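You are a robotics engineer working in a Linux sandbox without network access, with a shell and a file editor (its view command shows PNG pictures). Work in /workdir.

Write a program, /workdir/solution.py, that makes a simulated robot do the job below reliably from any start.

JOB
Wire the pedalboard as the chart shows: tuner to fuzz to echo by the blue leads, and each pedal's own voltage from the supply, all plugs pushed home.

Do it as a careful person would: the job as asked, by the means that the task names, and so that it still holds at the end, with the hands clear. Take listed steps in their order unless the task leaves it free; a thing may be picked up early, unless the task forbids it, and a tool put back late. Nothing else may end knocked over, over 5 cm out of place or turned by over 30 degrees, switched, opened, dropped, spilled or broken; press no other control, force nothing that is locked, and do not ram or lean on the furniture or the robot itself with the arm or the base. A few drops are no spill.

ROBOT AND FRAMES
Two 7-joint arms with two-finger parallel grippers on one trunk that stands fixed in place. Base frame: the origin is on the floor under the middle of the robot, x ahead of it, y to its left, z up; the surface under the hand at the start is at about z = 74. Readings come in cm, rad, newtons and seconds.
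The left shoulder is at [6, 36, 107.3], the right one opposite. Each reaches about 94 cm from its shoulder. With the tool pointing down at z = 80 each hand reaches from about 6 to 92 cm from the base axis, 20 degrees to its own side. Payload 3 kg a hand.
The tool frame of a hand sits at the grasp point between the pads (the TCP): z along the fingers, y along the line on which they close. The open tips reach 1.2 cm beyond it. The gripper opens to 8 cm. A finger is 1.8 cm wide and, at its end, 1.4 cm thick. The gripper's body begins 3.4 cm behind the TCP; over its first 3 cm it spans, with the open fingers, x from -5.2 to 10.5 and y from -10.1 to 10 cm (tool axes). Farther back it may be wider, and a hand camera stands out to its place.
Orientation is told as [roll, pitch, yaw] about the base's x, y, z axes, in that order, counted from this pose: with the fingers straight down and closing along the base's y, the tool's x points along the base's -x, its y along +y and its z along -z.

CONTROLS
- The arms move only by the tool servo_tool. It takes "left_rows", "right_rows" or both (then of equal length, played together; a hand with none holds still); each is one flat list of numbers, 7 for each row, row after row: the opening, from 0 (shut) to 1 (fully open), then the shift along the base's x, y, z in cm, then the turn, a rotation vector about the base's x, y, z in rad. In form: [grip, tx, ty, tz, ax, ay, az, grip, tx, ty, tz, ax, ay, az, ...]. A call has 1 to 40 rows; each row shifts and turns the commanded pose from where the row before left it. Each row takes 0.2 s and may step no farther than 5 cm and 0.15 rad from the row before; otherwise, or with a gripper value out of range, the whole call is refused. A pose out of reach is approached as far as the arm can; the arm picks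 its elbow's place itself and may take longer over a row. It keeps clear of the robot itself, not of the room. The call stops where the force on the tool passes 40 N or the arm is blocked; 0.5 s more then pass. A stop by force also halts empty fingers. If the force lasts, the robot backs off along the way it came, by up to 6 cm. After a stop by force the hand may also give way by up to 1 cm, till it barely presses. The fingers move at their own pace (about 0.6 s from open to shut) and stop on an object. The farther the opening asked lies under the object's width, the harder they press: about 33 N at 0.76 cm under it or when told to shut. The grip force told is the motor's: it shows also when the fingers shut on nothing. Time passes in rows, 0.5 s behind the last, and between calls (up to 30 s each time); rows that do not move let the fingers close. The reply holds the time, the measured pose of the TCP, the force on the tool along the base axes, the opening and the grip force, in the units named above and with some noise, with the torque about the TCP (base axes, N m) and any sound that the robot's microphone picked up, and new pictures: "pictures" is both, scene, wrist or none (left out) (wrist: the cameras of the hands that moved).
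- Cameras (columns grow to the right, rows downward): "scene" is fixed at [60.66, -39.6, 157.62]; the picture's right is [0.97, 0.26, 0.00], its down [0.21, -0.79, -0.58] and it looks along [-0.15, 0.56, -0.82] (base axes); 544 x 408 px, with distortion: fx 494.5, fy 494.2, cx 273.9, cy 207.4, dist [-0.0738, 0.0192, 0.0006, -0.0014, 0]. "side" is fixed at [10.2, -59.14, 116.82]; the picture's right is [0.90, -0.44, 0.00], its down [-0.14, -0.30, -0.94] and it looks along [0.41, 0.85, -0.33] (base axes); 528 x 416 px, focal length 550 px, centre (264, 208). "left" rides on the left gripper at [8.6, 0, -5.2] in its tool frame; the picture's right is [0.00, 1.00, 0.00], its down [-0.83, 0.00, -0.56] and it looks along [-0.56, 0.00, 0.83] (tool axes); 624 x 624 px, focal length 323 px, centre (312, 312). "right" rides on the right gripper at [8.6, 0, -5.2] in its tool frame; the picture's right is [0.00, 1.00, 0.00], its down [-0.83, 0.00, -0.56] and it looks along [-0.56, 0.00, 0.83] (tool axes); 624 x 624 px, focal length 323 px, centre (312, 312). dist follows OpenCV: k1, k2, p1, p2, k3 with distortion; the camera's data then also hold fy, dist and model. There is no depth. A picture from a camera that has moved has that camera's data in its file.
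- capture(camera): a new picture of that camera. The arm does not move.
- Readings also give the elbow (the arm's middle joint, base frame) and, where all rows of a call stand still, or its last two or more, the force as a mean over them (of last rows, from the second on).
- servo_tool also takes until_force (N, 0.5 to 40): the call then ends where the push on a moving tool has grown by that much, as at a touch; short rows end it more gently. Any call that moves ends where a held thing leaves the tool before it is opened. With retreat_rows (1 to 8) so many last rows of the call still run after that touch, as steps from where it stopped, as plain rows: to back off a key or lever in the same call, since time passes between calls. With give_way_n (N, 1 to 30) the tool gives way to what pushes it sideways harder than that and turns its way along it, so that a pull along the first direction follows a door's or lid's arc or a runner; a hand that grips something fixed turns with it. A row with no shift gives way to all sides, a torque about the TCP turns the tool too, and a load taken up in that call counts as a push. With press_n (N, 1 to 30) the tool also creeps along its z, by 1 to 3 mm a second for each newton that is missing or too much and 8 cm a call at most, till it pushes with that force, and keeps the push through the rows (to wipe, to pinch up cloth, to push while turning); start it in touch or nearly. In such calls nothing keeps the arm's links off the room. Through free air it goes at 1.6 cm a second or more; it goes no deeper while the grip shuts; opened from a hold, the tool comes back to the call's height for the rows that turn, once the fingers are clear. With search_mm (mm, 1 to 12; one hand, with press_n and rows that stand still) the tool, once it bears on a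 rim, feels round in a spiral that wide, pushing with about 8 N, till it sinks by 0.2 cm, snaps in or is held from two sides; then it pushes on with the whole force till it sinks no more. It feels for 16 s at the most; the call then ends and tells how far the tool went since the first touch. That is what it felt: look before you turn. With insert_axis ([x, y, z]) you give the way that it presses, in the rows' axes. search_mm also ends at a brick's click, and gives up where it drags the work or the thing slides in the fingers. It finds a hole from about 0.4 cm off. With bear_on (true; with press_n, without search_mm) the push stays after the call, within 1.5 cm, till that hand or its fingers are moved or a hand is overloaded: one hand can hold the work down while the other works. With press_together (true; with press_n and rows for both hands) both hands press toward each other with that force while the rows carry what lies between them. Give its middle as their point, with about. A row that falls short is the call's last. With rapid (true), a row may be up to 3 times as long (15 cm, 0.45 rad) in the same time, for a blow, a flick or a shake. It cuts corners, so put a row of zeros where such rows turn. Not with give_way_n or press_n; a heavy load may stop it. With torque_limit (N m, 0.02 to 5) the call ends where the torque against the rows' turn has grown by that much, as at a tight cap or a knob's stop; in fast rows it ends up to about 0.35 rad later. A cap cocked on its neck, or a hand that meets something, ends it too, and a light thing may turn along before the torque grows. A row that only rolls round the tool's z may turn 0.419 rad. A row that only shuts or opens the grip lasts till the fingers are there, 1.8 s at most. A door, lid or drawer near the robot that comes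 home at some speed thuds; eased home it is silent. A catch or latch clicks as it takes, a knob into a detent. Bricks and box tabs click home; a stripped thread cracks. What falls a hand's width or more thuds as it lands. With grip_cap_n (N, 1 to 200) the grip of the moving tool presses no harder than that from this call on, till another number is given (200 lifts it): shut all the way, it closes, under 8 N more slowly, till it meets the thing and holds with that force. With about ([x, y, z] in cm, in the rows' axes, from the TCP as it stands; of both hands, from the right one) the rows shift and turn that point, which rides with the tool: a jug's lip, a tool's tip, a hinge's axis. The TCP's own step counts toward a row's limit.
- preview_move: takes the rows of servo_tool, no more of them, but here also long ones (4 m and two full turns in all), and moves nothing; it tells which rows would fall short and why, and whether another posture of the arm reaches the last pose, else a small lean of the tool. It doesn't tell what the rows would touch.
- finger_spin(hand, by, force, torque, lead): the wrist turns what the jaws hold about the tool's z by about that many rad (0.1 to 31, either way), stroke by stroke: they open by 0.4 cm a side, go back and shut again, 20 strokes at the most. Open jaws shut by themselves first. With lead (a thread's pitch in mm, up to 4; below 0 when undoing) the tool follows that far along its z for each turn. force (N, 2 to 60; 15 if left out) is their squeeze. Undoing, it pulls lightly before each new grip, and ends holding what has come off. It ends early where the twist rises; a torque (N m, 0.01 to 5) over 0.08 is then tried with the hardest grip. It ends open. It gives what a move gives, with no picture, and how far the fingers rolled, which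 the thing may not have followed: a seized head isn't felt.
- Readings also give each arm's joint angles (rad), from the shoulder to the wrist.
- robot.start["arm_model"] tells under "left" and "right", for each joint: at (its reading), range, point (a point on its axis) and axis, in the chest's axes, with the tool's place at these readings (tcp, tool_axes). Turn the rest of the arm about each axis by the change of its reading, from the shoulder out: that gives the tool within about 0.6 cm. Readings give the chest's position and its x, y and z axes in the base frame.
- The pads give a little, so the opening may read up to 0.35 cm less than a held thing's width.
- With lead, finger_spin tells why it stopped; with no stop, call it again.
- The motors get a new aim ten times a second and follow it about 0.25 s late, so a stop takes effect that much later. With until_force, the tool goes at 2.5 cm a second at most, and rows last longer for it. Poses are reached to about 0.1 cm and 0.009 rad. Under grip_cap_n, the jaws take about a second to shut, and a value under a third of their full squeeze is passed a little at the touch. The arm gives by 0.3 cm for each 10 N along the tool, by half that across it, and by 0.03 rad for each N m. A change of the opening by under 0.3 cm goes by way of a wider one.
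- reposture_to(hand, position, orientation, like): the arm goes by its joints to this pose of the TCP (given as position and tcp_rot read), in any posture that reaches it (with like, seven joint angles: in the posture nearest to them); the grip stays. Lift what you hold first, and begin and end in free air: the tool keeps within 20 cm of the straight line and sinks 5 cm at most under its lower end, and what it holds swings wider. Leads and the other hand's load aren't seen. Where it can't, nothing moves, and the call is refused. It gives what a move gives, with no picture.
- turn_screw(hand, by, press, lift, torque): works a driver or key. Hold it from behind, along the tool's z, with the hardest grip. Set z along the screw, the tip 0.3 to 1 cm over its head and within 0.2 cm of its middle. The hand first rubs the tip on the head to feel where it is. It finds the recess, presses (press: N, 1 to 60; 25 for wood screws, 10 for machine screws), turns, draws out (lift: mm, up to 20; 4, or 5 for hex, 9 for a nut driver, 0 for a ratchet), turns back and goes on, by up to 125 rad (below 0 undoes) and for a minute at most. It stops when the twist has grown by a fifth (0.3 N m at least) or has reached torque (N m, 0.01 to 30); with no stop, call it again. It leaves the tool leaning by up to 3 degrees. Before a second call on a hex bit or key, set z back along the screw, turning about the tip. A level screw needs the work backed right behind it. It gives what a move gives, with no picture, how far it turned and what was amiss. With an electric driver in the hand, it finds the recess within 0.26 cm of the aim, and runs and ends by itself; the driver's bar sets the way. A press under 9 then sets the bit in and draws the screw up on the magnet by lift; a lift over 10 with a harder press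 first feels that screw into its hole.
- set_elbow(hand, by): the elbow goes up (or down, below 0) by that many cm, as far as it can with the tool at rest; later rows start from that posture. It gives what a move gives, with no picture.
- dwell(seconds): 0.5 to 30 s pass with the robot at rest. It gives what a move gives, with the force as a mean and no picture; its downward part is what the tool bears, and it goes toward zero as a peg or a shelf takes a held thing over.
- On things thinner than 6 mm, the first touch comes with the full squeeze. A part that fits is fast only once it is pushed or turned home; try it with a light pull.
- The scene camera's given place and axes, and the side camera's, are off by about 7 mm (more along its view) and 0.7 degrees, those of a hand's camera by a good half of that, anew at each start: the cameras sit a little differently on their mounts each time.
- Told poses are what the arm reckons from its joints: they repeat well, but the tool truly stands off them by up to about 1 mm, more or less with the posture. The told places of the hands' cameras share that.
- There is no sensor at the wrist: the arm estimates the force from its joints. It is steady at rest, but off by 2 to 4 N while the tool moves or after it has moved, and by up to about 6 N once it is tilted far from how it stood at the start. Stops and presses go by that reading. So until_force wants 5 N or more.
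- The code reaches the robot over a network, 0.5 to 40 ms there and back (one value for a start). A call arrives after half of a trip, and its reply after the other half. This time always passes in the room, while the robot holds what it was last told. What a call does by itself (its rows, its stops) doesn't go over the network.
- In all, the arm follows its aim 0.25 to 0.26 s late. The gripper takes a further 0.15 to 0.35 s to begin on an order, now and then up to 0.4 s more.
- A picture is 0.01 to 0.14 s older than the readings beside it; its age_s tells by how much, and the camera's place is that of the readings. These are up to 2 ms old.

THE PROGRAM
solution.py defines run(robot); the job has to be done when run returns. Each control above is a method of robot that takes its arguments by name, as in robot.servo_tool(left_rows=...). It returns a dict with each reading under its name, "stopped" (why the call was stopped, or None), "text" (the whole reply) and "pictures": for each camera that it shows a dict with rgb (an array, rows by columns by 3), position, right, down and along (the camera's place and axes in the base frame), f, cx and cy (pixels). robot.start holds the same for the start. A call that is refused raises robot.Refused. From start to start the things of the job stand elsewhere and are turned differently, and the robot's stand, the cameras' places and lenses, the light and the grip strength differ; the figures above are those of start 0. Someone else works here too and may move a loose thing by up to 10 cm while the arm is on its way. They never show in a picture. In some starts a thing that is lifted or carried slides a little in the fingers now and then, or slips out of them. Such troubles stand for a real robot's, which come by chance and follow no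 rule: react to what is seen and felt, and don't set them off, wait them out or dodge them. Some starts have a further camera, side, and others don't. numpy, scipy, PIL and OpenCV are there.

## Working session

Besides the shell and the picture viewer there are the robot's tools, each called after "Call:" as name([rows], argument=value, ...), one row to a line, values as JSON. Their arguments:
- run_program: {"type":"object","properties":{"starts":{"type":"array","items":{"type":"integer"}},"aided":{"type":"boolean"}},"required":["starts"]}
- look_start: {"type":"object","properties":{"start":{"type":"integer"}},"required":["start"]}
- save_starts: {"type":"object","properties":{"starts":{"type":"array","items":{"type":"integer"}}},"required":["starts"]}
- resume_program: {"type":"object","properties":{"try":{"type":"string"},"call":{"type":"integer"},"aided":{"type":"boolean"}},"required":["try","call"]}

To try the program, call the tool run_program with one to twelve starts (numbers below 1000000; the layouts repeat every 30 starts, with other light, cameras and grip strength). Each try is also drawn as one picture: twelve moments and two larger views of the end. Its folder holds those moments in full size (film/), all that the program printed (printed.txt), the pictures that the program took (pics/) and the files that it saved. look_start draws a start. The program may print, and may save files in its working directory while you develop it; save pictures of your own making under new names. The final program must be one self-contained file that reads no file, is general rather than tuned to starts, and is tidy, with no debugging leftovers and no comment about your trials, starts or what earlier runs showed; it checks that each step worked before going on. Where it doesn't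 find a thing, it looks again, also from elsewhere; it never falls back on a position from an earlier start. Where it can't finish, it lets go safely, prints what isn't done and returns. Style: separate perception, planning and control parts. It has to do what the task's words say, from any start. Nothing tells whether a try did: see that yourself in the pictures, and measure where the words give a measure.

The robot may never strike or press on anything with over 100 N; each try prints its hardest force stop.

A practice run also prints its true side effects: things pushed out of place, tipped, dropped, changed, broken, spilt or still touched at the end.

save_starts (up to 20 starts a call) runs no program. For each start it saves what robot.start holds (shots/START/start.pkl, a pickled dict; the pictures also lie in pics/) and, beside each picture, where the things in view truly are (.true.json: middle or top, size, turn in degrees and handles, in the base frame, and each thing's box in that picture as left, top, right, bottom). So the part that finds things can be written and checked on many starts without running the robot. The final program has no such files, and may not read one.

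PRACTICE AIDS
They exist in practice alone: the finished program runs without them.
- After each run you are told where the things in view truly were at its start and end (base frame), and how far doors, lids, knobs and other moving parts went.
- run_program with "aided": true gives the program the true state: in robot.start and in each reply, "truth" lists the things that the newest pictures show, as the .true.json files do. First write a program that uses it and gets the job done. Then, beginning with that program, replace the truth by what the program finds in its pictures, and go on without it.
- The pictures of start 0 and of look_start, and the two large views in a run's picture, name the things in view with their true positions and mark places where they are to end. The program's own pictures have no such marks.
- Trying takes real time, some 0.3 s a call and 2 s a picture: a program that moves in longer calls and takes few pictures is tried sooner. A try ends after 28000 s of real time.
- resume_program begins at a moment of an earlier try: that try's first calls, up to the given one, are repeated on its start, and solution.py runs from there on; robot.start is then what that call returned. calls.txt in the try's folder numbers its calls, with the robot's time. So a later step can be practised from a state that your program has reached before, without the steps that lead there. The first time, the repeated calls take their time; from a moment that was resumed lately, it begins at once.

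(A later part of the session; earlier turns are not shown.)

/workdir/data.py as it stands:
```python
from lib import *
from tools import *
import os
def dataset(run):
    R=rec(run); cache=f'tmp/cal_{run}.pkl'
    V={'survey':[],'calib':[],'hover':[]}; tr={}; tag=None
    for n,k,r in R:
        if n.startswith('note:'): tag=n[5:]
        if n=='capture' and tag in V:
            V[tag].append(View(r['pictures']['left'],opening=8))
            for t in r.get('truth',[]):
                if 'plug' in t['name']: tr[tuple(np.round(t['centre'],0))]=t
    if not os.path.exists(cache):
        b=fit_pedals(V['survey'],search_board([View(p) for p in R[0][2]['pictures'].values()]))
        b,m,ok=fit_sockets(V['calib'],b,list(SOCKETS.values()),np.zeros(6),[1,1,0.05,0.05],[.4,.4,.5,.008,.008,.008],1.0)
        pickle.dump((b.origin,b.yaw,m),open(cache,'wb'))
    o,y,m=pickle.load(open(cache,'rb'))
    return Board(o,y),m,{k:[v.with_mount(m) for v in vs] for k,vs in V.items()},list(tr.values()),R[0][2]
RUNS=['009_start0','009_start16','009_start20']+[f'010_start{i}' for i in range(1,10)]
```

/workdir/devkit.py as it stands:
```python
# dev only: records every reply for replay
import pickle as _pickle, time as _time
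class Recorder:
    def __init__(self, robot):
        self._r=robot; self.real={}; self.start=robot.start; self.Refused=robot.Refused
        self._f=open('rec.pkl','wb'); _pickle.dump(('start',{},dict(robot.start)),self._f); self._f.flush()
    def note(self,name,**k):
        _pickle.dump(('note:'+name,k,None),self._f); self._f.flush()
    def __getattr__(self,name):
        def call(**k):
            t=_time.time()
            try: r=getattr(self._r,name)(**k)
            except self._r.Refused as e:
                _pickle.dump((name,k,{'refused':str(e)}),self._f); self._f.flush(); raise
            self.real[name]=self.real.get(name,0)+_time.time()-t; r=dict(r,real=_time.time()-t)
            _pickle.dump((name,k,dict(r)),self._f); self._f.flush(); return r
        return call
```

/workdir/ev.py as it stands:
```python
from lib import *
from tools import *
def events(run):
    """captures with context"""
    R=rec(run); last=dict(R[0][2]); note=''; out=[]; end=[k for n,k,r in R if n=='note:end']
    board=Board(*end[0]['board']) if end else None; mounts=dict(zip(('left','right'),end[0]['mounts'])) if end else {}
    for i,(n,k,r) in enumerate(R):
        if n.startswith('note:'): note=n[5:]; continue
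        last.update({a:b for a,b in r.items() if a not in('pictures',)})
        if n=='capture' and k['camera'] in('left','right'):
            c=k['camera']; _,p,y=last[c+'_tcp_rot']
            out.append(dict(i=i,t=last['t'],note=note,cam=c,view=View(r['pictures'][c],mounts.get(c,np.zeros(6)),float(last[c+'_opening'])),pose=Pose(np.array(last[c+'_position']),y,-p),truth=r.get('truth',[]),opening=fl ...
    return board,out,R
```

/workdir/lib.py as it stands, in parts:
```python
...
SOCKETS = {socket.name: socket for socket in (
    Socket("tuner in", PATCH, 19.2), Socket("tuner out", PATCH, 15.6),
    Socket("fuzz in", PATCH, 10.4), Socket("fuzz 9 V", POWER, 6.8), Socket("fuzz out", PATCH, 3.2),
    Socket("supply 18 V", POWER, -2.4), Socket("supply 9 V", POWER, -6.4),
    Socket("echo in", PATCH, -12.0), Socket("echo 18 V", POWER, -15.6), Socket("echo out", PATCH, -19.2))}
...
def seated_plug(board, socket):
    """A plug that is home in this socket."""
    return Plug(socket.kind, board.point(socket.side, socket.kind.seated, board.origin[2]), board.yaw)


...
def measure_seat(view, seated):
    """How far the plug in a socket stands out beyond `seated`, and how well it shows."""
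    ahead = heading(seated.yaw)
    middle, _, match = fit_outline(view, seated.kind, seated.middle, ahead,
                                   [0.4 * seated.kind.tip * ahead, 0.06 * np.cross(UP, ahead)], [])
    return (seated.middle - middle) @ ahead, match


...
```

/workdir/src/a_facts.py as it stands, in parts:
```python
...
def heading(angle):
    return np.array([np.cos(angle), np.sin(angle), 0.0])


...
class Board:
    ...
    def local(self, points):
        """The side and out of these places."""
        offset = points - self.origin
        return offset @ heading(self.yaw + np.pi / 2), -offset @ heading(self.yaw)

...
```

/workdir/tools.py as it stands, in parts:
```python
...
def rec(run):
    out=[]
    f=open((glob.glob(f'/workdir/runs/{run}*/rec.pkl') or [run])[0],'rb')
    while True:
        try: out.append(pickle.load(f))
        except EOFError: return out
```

```bash
cd /workdir && cat t13.py rp.py tr.py v.py
```

```text
from t12 import *
from rp import say,sayg,state,survey_scene
import time
def tell(b,g,p):
    at='at %.0f,%.0f '%b.local(g.pose.position)+sayg(b,g)
    if isinstance(p,Haul): return 'haul w%.1f '%g.width+at+' by %.0f,%.0f'%b.local(b.origin+p.shift)
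    return '%s %s>%s land %.0f bend %d lean %.1f'%(p.plug.kind.name,at,p.socket.name if p.socket else 'LAY',p.landing.side,p.landing.bend,p.landing.lean)
def seq(o,b,wired,leads):
    txt=[]
    while True:
        best=None
        for lead,wire in product(leads,CHART):
            if wire not in wired and wire[0].kind is lead.kind:
                others=leads-{lead}
                for plug in lead.plugs:
                    for bend in (1,-1):
                        parts=[min(o.spot_cost(plug,0.0,wired,leads),HARDEST),o.landing_cost(wire,bend,wired,others),(LAY_COST+1.0)*(bend!=lead.bend(plug)),o.lift_cost(lead,wired,others)]
                        tot=sum(parts)+o.remainder(wired|{wire},others)
                        if best is None or tot<best[0]: best=(tot,lead,wire,plug,bend,parts)
        if best is None: break
        _,lead,wire,plug,bend,parts=best
        txt.append('%s%+d(%.0f,%.0f)[%s]'%('BCDA'[CHART.index(wire)],bend,*b.local(plug.middle),' '.join('%.1f'%p for p in parts))); wired=wired|{wire}; leads=leads-{lead}
    print('        then',' '.join(txt))
def plan(job,sc,top=0):
    b=job.board; t=time.time()
    leads=[l for kind in {w[0].kind for w in job.open_wires()} for l in find_loose_leads(sc.ground,[p for p in sc.plugs if p.kind is kind])]
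    o=Outlook(sc,leads,[]); opts=list(o.moves(job.open_wires(),0.0)); t1=time.time(); c=job.choose(opts); t2=time.time()
    cost=c and [x[0]+x[1].cost for x in opts if x[1] is c[1] and x[2] is c[2]][0]
    print(''.join(l.kind.name[2]+str(len(l.plugs)) for l in leads),'cov%d'%sum(a in leads and z in leads for a,z in o.covers),'rem %.1f'%o.remainder(sc.wires,o.leads),c and (c[0].side[0],round(cost,1),tell(b,*c[1:])),len(opts),'%.0fs %.0fs'%(t1-t,t2-t1))
    if c and not isinstance(c[2],Haul) and c[2].socket:
        w=[w for w in CHART if c[2].socket in w][0]; l=[l for l in leads if c[2].plug in l.plugs][0]; seq(o,b,sc.wires|{w},o.leads-{l})
    else: seq(o,b,sc.wires,o.leads)
    if top:
        seen=set()
        for x,g,p in sorted(opts,key=lambda x:x[0]+x[1].cost):
            key=('h',tuple(np.round(g.pose.position/6))) if isinstance(p,Haul) else (p.plug,p.socket)
            if key not in seen and len(seen)<top: seen.add(key); print('      %.1f'%(x+g.cost),tell(b,g,p))
if __name__=='__main__':
  np.set_printoptions(legacy='1.25')
  if len(sys.argv)>1:
    for arg in sys.argv[1:]:
        run,ts=arg.split(':')
        for t in ts.split(','):
            job,e=state(run,float(t)); print(run[1:],t,end=' '); plan(job,survey_scene(job,e),3)
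  else:
   for run in RUNS:
    b,m,V,T,s=dataset(run); job=Job(Fake(s)); job.board=b; job.room=Room(V['survey'],b)
    setpose(job,job.right,Pose(np.array([42,-32,111.]),0.)); setpose(job,job.left,Pose(b.point(0,12,101),b.yaw,-0.15))
    print(run[9:],end=' '); plan(job,job.scene(V['survey'][1],b.point([-38,38],[[0],[30]],0),1.0))
from ev import *
np.set_printoptions(legacy='1.25',precision=2,suppress=True,linewidth=200)
class Fake:
    Refused=KeyError
    def __init__(s,st): s.start=st
_cache={}
def state(run,t):
    """a Job as it stood at the capture nearest t, and that capture"""
    if run not in _cache:
        b,E,R=events(run); _cache[run]=(b,E,R,Room([e['view'] for e in E[:3]],b))
    b,E,R,room=_cache[run]; e=min(E,key=lambda e:abs(e['t']-t))
    job=Job(Fake(R[0][2])); job.board=b; job.room=room; target=None
    for n,k,r in R[1:e['i']+1]:
        if n.startswith('note:Taking'): target=[s for s in SOCKETS.values() if ' to '+s.name+' with' in n][0]
        if n.startswith('note:Laying'): target=[s for s in SOCKETS.values() if ' in '+s.name+' again' in n][0]; job.filled.discard(target)
        if n.startswith('note:  push True'): job.filled.add(target)
        if r: job.readings.update({a:v for a,v in r.items() if a!='pictures'})
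    job.target=target
    return job,e
def survey_scene(job,e): return job.scene(e['view'],job.board.point([-38,38],[[0],[30]],0),1.0)
def near_scene(job,e): return job.scene(e['view'],e['pose'].position-5*heading(e['pose'].yaw),9.0,least=0.5)
def say(b,p): return '%s s%.1f d%.1f y%.2f q%.2f'%(p.kind.name,*b.local(p.middle),wrap(p.yaw-b.yaw),p.quality)
def sayg(b,g): return 'y%.2f t%.2f o%.1f c%.1f'%(wrap(g.pose.yaw-b.yaw),g.pose.tilt,g.opening,g.cost)
if __name__=='__main__':
    import sys
    for arg in sys.argv[1:]:
        run,ts=arg.split(':')
        for t in ts.split(','):
            job,e=state(run,float(t)); b=job.board
            sc=survey_scene(job,e) if e['pose'].position[2]>95 else near_scene(job,e)
            print(run,t,[s.name for s in job.filled])
            for p in sc.plugs: print('  ',say(b,p),[sayg(b,g) for g in plug_grasps(sc,p)[:3]])
import sys
from ev import *
# tr.py run lo hi : trace of calls in board coordinates
np.set_printoptions(legacy='1.25',precision=2,suppress=True,linewidth=200)
b,E,R=events(sys.argv[1]); lo,hi=map(float,sys.argv[2:4]); t=0; c='left'
for n,k,r in R[1:]:
    if n.startswith('note:'):
        if lo<=t<=hi: print('   #',n[5:100])
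        continue
    t=r.get('t',t)
    if not lo<=t<=hi: continue
    if n=='capture': print('%.1f look'%t); continue
    if 'refused' in r: print('refused',r); continue
    c='right' if 'right_rows' in k or k.get('hand')=='right' else 'left'
    p=np.array(r[c+'_position']); rot=r[c+'_tcp_rot']; F=np.array(r[c+'_force']); 
    print('%.1f'%t,n[:5],c[0],'s%.1f d%.2f z%.2f yaw%.2f tilt%.2f'%(*b.local(p),p[2],rot[2]-b.yaw,-rot[1]),'op%.2f g%.0f'%(r[c+'_opening'],r[c+'_finger_force']),'F',np.round([F@heading(b.yaw),F@heading(b.yaw+1.5708),F[2]]).astype(int),
      {a[:6]:v for a,v in k.items() if a in('until_force','search_mm')} or '',(r['stopped'] or '')[:70],'SNAP' if 'snap' in r['text'] else '',[l for l in r['text'].split('\n') if 'heard' in l and 'snap' not in l] or '')
import sys
from ev import *
# v.py run:t1,t2,.. [run:...] ; nearest captures, turned so that the board is on top
ims=[]; scale=0.7; cols=4
for arg in sys.argv[1:]:
    if '=' in arg: exec(arg); continue
    run,ts=arg.split(':'); b,E,R=events(run)
    sel=[]
    for t in ts.split(','):
        if '-' in t: lo,hi=map(float,t.split('-')); sel+=[e for e in E if lo<=e['t']<=hi]
        else: sel.append(min(E,key=lambda e:abs(e['t']-float(t))))
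    for e in sel:
        im=np.uint8(255*(e['view'].rgb/255)**0.8)
        for n,k,r in R[e['i']+1:e['i']+6]:   # where the fingers went next
            if n=='capture': break
            if n=='servo_tool' and 'until_force' in k and r[e['cam']+'_position'][2]<78:
                c=e['cam']; _,p,y=r[c+'_tcp_rot']; P=Pose(np.array(r[c+'_position']),y,-p); o=r[c+'_opening']
                for sg in(1,-1):
                    q=P.position+np.array([[x,sg*(o/2+w),1.27] for x,w in((-.9,0),(.9,0),(.9,1.43),(-.9,1.43))])@P.axes.T
                    cv2.polylines(im,[np.int32(e['view'].project(q))],True,(0,255,0),1)
                break
        im=np.ascontiguousarray(im[::-1,::-1]); cv2.putText(im,'%s t%.0f'%(run[-7:],e['t']),(5,20),0,0.7,(255,255,0),2); ims.append(im)
sheet(ims,cols,'tmp/a.png',scale)
```

```bash
cd /workdir && cat ev.py tools.py t12.py | head -120; ls; ls tries 2>/dev/null | tail -30
```

```text
from lib import *
from tools import *
def events(run):
    """captures with context"""
    R=rec(run); last=dict(R[0][2]); note=''; out=[]; end=[k for n,k,r in R if n=='note:end']
    board=Board(*end[0]['board']) if end else None; mounts=dict(zip(('left','right'),end[0]['mounts'])) if end else {}
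    for i,(n,k,r) in enumerate(R):
        if n.startswith('note:'): note=n[5:]; continue
        last.update({a:b for a,b in r.items() if a not in('pictures',)})
        if n=='capture' and k['camera'] in('left','right'):
            c=k['camera']; _,p,y=last[c+'_tcp_rot']
            out.append(dict(i=i,t=last['t'],note=note,cam=c,view=View(r['pictures'][c],mounts.get(c,np.zeros(6)),float(last[c+'_opening'])),pose=Pose(np.array(last[c+'_position']),y,-p),truth=r.get('truth',[]),opening=float(last[c+'_opening'])))
    return board,out,R
import pickle, json, glob, numpy as np, cv2
from PIL import Image
def start(i): return pickle.load(open(f'/workdir/shots/{i}/start.pkl','rb'))
def truth(i):
    out={}
    for f in sorted(glob.glob(f'/workdir/shots/{i}/pics/*.true.json')):
        for t in json.load(open(f))['things']:
            out[(t['name'],tuple(t.get('centre',t.get('top',[]))))]=t
    return list(out.values())
def sheet(ims,cols,path,scale=1):
    h=max(i.shape[0] for i in ims); w=max(i.shape[1] for i in ims)
    rows=(len(ims)+cols-1)//cols
    S=np.zeros((rows*h,cols*w,3),np.uint8)
    for k,im in enumerate(ims):
        if im.ndim==2: im=np.dstack([im]*3)
        S[k//cols*h:k//cols*h+im.shape[0],k%cols*w:k%cols*w+im.shape[1]]=im
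    if scale!=1: S=cv2.resize(S,None,fx=scale,fy=scale,interpolation=cv2.INTER_AREA if scale<1 else cv2.INTER_CUBIC)
    Image.fromarray(S).save(path)
def load(run,name):
    d=pickle.load(open(f'/workdir/runs/{run}/{name}.pkl','rb')); return d
def pic(run,name):
    d=load(run,name); return list(d['r']['pictures'].values())[0]
def rec(run):
    out=[]
    f=open((glob.glob(f'/workdir/runs/{run}*/rec.pkl') or [run])[0],'rb')
    while True:
        try: out.append(pickle.load(f))
        except EOFError: return out
from data import *
import time,sys
class Fake:
    Refused=KeyError
    def __init__(s,st): s.start=st
def setpose(job,arm,pose):
    k=arm.kinematics; q=k.posture_for(arm.read('joint angles'),arm.pose,[pose])
    for p in glide(arm.pose,pose,3,0.15): q=k.settle(q,p)
    job.readings.update({arm.side+'_joint angles':q,arm.side+'_position':pose.position,arm.side+'_tcp_rot':[0,-pose.tilt,pose.yaw]})
if __name__=='__main__':
  np.set_printoptions(legacy='1.25')
  for run in RUNS:
    b,m,V,T,s=dataset(run); job=Job(Fake(s)); job.board=b; job.room=Room(V['survey'],b)
    setpose(job,job.right,Pose(np.array([42,-32,111.]),0.)); setpose(job,job.left,Pose(b.point(0,12,101),b.yaw,-0.15))
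    t=time.time(); sc=job.scene(V['survey'][1],b.point([-38,38],[[0],[30]],0),1.0); t1=time.time()
    leads=[l for kind in (PATCH,POWER) for l in find_loose_leads(sc.ground,[p for p in sc.plugs if p.kind is kind])]; t2=time.time()
    opts=list(first_steps(sc,leads,CHART)); t3=time.time(); arm,g,p=job.choose(opts); t4=time.time()
    print(run[4:],[(l.kind.name[:3],len(l.plugs)) for l in leads if len(l.plugs)!=2],arm.side,'at %.0f,%.0f yaw %.1f tilt %.2f cost %.1f'%(*b.local(g.pose.position),g.pose.yaw-b.yaw,g.pose.tilt,g.cost),
      (p.plug.kind.name,p.socket.name,round(p.landing),p.lead.bend(p.plug)) if isinstance(p,Step) else ('haul',p.shift.round()),np.diff([t,t1,t2,t3,t4]).round(1))
    if len(sys.argv)>1 and run.split('start')[1] in sys.argv[1:]:
      for l in leads:
        print('     ',l.kind.name,[(np.round(b.local(p.middle)).astype(int).tolist(),[round(g.cost,1) for g in plug_grasps(sc,p)[:1]]) for p in l.plugs],[(w[0].name,round(pairing_cost(sc,leads,l,w),1),[round(landings(sc,l,bd,*ww)[0][0],1) for ww in (w,w[::-1]) for bd in(1,-1)]) for w in CHART if w[0].kind is l.kind])
ba.py
ba2.py
build.py
coarse.py
data.py
dev.py
devkit.py
ev.py
explore_lib.py
kin_test.py
lib.py
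pics
plot_layouts.py
rect.py
rect2.py
rp.py
runs
shots
show.py
solution.py
src
start0
t1.py
t10.py
t11.py
t12.py
t13.py
t2.py
t3.py
t4.py
t5.py
t6.py
t7.py
t8.py
t9.py
tmp
tools.py
tr.py
v.py
x_common.py
x_data.py
x_pow.py
```

```bash
cd /workdir && cat > tmp/sounds.py <<'E'
import sys,re,collections
sys.path.insert(0,'.')
from tools import *
for run in sys.argv[1:]:
    R=rec(run); out=[]
    for n,k,r in R[1:]:
        if r and 'text' in r:
            for l in r['text'].split('\n'):
                if 'heard' in l or 'sound' in l: out.append('%.0f %s'%(r['t'],l[:40].replace('heard: ','')))
    print(run,out)
E
python tmp/sounds.py 015_start0 016_start0 016_start1 016_start3 016_start4 016_start5 016_start6; python - <<'E'
import sys
sys.path.insert(0,'/workdir')
from tools import *
R=rec('016_start0')
r=[r for n,k,r in R[1:] if r and 'snap' in r.get('text','')][0]
print(r['text'][:900]); print(list(r))
E
```

```text
015_start0 ['58 snap', '84 snap', '122 snap', '148 snap', '178 snap', '199 snap']
016_start0 ['56 snap', '85 snap', '134 snap', '161 snap', '206 snap', '232 snap', '303 snap', '331 snap']
016_start1 ['90 snap', '115 snap', '158 snap', '191 pop', '227 snap', '256 snap', '303 snap', '331 snap', '375 snap']
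016_start3 ['51 snap', '157 snap', '192 snap', '248 snap', '276 snap']
016_start4 ['50 snap', '75 snap', '121 snap', '187 snap', '230 snap', '260 snap', '304 snap', '331 snap']
016_start5 ['54 snap', '77 snap', '121 snap', '219 snap', '244 pop', '273 snap']
016_start6 ['54 snap', '78 snap', '127 snap', '152 snap', '198 snap', '227 snap', '291 snap', '330 pop', '356 snap']
t: 56.2
left_position: [55.17, 2.18, 78.27]
left_tcp_rot: [-0.002, 0.005, -0.152]
left_force: [3.0, -0.5, -2.0]
left_torque: [0.01, 0.01, -0.01]
left_opening: 1.26
left_finger_force: 32.9
left_joint angles: [0.119, 0.689, 0.471, 1.991, -0.538, 0.592, 0.803]
left_elbow: [31.11, 29.2, 127.01]
right_position: [42.04, -32.01, 110.98]
right_tcp_rot: [0.0, 0.0, 0.0]
right_force: [-1.7, -1.1, -1.5]
right_torque: [0.07, -0.05, 0.04]
right_opening: 7.99
right_finger_force: 0.1
right_joint angles: [0.059, -0.611, 0.045, 2.552, 0.028, 1.199, 0.086]
right_elbow: [-5.41, -36.29, 137.89]
left joints allow a turn about the tool's z of: [4.712, -2.269]
chest position: [0.02, -0.01, 107.28]
chest axes: [[1.0, 0.0, -0.0001], [0.0, 1.0, 0.0001], [0.0001, -0.0001, 1.0]]
heard: snap
stopped in row 16 (left hand): the force on the tool changed by as much as was asked; the commanded pose now lies on the row's 
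['stopped', 'text', 't', 'left_position', 'left_tcp_rot', 'left_force', 'left_torque', 'left_opening', 'left_finger_force', 'left_joint angles', 'left_elbow', 'right_position', 'right_tcp_rot', 'right_force', 'right_torque', 'right_opening', 'right_finger_force', 'right_joint angles', 'right_elbow', "left joints allow a turn about the tool's z of", 'chest position', 'chest axes', 'heard', 'stopped in row 16 (left hand)', 'truth', 'pictures', 'real']
```

```bash
cd /workdir && python build.py >/dev/null 2>&1; cat build.py; cat > tmp/seats.py <<'E'
import sys
sys.path.insert(0,'.')
from ev import *
np.set_printoptions(legacy='1.25',precision=2,suppress=True,linewidth=200)
for run in sys.argv[1:]:
    b,E,R=events(run)
    for e in E[-3:]:
        side=b.local(e['pose'].position)[0]; out=[]
        for s in SOCKETS.values():
            if s.name in('tuner in','echo out') or abs(s.side-side)>8: continue
            sp=seated_plug(b,s); g,m=measure_seat(e['view'],sp)
            T=[t for t in e['truth'] if 'centre' in t and np.linalg.norm(np.array(t['centre'])-sp.middle)<1.5]
            tg=[(round((sp.middle-np.array(t['centre']))@heading(b.yaw),2),round(t['centre'][2],2)) for t in T]
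            out.append('%s %.2f m%.2f %s'%(s.name,g,m,tg))
        print(run,'%.0f'%e['t'],'s%.0f'%side,' | '.join(out))
E
python tmp/seats.py 015_start2 015_start9 016_start0 016_start4; python - <<'E'
import sys
sys.path.insert(0,'/workdir')
from ev import *
b,E,R=events('016_start0')
for t in E[-1]['truth']: print(t)
E
```

```text
import sys,glob
parts=[open(f).read().strip('\n') for f in sorted(glob.glob('/workdir/src/*.py'))]
text='\n\n\n'.join(parts)+'\n'
open('/workdir/lib.py','w').write(text)
if len(sys.argv)>1 and sys.argv[1]!='final':
    text+='\n\n'+open('/workdir/devkit.py').read()+'\n\n'+open('/workdir/'+sys.argv[1]).read()
if len(sys.argv)>1: open('/workdir/solution.py','w').write(text)
015_start2 288 s13 tuner out 0.04 m0.40 [(-0.04, 77.8)] | fuzz in -0.02 m0.44 [(0.05, 77.8)] | fuzz 9 V 0.11 m0.36 [(0.05, 77.8)]
015_start2 289 s3 fuzz in -0.04 m0.41 [(0.05, 77.8)] | fuzz 9 V -0.09 m0.32 [(0.05, 77.8)] | fuzz out -0.03 m0.45 [(0.05, 77.8)] | supply 18 V -0.00 m0.35 [(0.06, 77.8)]
015_start2 291 s-11 supply 9 V 0.15 m0.38 [(0.17, 77.8)] | echo in 0.02 m0.43 [(0.07, 77.8)] | echo 18 V -0.11 m0.39 [(0.07, 77.9)]
015_start9 324 s13 tuner out -0.06 m0.44 [(-0.08, 77.8)] | fuzz in -0.07 m0.44 [(-0.08, 77.8)] | fuzz 9 V -0.18 m0.41 [(0.01, 77.8)]
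015_start9 326 s3 fuzz in -0.03 m0.43 [(-0.08, 77.8)] | fuzz 9 V -0.05 m0.38 [(0.01, 77.8)] | fuzz out 0.04 m0.40 [(-0.03, 77.8)] | supply 18 V -0.06 m0.31 [(0.0, 77.8)]
015_start9 327 s-11 supply 9 V 0.10 m0.37 [(0.11, 77.8)] | echo in -0.00 m0.41 [(0.02, 77.8)] | echo 18 V -0.10 m0.38 [(0.0, 77.8)]
016_start0 335 s13 tuner out -0.04 m0.39 [(0.08, 77.8)] | fuzz in -0.07 m0.41 [(0.12, 77.8)] | fuzz 9 V 0.10 m0.35 [(0.14, 77.8)]
016_start0 336 s3 fuzz in -0.04 m0.40 [(0.12, 77.8)] | fuzz 9 V 0.11 m0.30 [(0.14, 77.8)] | fuzz out -0.02 m0.42 [(0.14, 77.8)] | supply 18 V 0.00 m0.33 [(0.18, 77.8)]
016_start0 338 s-11 supply 9 V 0.15 m0.29 [(0.19, 77.8)] | echo in 0.10 m0.40 [(0.2, 77.8)] | echo 18 V 0.08 m0.34 [(0.13, 77.8)]
016_start4 335 s13 tuner out -0.01 m0.41 [(-0.06, 77.8)] | fuzz in -0.04 m0.44 [(-0.06, 77.8)] | fuzz 9 V -0.09 m0.34 [(-0.1, 77.8)]
016_start4 336 s3 fuzz in -0.01 m0.42 [(-0.06, 77.8)] | fuzz 9 V -0.07 m0.33 [(-0.1, 77.8)] | fuzz out 0.03 m0.44 [(-0.04, 77.8)] | supply 18 V 0.44 m0.38 [(0.14, 77.7)]
016_start4 338 s-11 supply 9 V 0.22 m0.33 [(-0.02, 77.8)] | echo in 0.17 m0.44 [(0.05, 77.8)] | echo 18 V 0.09 m0.37 [(0.01, 77.8)]
{'name': 'blue patch lead', 'centre': [48.8, 28.3, 76.0], 'corners': [[55.8, 24.7, 77.8], [56.6, 29.9, 77.8], [44.3, 31.4, 74.4], [43.1, 26.2, 74.8]], 'top_z': 77.8}
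{'name': 'patch plug', 'centre': [60.2, 29.3, 77.8], 'size': [1.4, 1.4, 7.2], 'yaw': -99.0, 'tilt': 90, 'foot_top_z': [77.0, 78.6]}
{'name': 'patch plug', 'centre': [59.4, 24.2, 77.8], 'size': [1.4, 1.4, 7.2], 'yaw': -99.0, 'tilt': 90, 'foot_top_z': [77.1, 78.5]}
{'name': 'blue patch lead', 'centre': [46.6, 10.4, 76.1], 'corners': [[52.5, 2.6, 77.7], [54.7, 17.6, 77.7], [43.3, 14.0, 75.0], [41.4, 7.3, 75.0]], 'top_z': 77.7}
{'name': 'patch plug', 'centre': [58.3, 17.0, 77.8], 'size': [1.4, 1.4, 7.2], 'yaw': -98.0, 'tilt': 90, 'foot_top_z': [76.9, 78.7]}
{'name': 'patch plug', 'centre': [56.0, 2.0, 77.8], 'size': [1.4, 1.4, 7.2], 'yaw': -99.0, 'tilt': 90, 'foot_top_z': [77.0, 78.6]}
{'name': 'black power lead', 'centre': [47.7, 15.8, 76.0], 'corners': [[54.1, 8.0, 77.8], [56.1, 21.0, 77.8], [43.0, 19.2, 74.2], [42.3, 13.8, 75.3]], 'top_z': 77.8}
{'name': 'power plug', 'centre': [58.2, 20.7, 77.8], 'size': [1.1, 1.1, 4.4], 'yaw': -98.0, 'tilt': 90, 'foot_top_z': [77.2, 78.4]}
{'name': 'power plug', 'centre': [56.2, 7.7, 77.8], 'size': [1.1, 1.1, 4.4], 'yaw': -99.0, 'tilt': 90, 'foot_top_z': [77.2, 78.4]}
{'name': 'black power lead', 'centre': [46.8, 7.1, 76.7], 'corners': [[52.7, -1.0, 77.8], [54.7, 11.9, 77.9], [40.4, 9.1, 75.5], [40.4, 9.1, 75.5]], 'top_z': 77.9}
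{'name': 'power plug', 'centre': [54.9, -1.4, 77.8], 'size': [1.1, 1.1, 4.4], 'yaw': 81.0, 'tilt': 90, 'foot_top_z': [77.1, 78.5]}
{'name': 'power plug', 'centre': [56.8, 11.6, 77.8], 'size': [1.1, 1.1, 4.4], 'yaw': -98.0, 'tilt': 88, 'foot_top_z': [77.2, 78.5]}
{'name': 'pedalboard', 'centre': [64.5, 12.9, 77.9], 'size': [44.2, 12.2, 7.8], 'yaw': -99.0, 'tilt': 0, 'foot_top_z': [74.0, 81.8]}
{'name': 'small valve', 'centre': [53.4, -18.4, 78.2], 'size': [2.1, 2.1, 5.8], 'yaw': -30.0, 'tilt': 0, 'foot_top_z': [75.3, 81.1]}
{'name': 'rectifier valve', 'centre': [59.2, -18.4, 79.4], 'size': [3.6, 3.6, 9.6], 'yaw': -65.0, 'tilt': 0, 'foot_top_z': [74.6, 84.2]}
{'name': 'fuse', 'centre': [47.5, -18.4, 76.0], 'size': [0.6, 0.6, 3.2], 'yaw': -90.0, 'tilt': 0, 'foot_top_z': [74.4, 77.6]}
```

```bash
cd /workdir && cat > tmp/seats2.py <<'E'
import sys
sys.path.insert(0,'.')
from ev import *
np.set_printoptions(legacy='1.25',precision=2,suppress=True,linewidth=200)
for run in sys.argv[1:]:
    b,E,R=events(run); last={}
    for e in E:
        for s in SOCKETS.values():
            sp=seated_plug(b,s)
            T=[t for t in e['truth'] if 'plug' in t['name'] and np.linalg.norm(np.array(t['centre'])-sp.middle)<2.8]
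            if T and e['opening']>1.5:
                t=T[0]; g=(sp.middle-np.array(t['centre']))@heading(b.yaw); v=(round(g,2),round(t['centre'][2],1),t['tilt'])
                if s not in last or abs(last[s][0]-v[0])>0.13 or abs(last[s][2]-v[2])>2:
                    if s in last or v[0]>0.2: print(run,'%.0f'%e['t'],s.name,last.get(s),v)
                    last[s]=v
E
python tmp/seats2.py 015_start0 016_start1 016_start3 016_start4 016_start5 016_start6
```

```text
016_start3 88 supply 9 V None (0.77, 76.1, 117)
016_start3 281 fuzz in (0.01, 77.8, 90) (-0.29, 77.8, 90)
016_start3 281 fuzz 9 V (0.05, 77.9, 88) (-0.35, 77.8, 89)
016_start3 281 fuzz out (-0.0, 77.8, 90) (-0.31, 77.8, 90)
016_start4 264 supply 18 V (-0.06, 77.8, 91) (0.14, 77.7, 93)
016_start5 166 fuzz out None (0.29, 77.8, 90)
016_start5 277 tuner out (-0.08, 77.8, 91) (-0.28, 77.8, 91)
016_start5 277 fuzz 9 V (0.02, 77.9, 88) (-0.28, 77.8, 89)
016_start5 277 fuzz out (0.29, 77.8, 90) (0.1, 77.8, 90)
016_start5 277 supply 9 V (-0.06, 77.9, 88) (-0.26, 77.8, 89)
016_start6 232 fuzz in (-0.06, 77.8, 90) (-0.26, 77.8, 90)
016_start6 232 fuzz 9 V (0.01, 77.8, 90) (-0.19, 77.8, 90)
016_start6 232 fuzz out (-0.03, 77.8, 91) (-0.23, 77.8, 90)
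```

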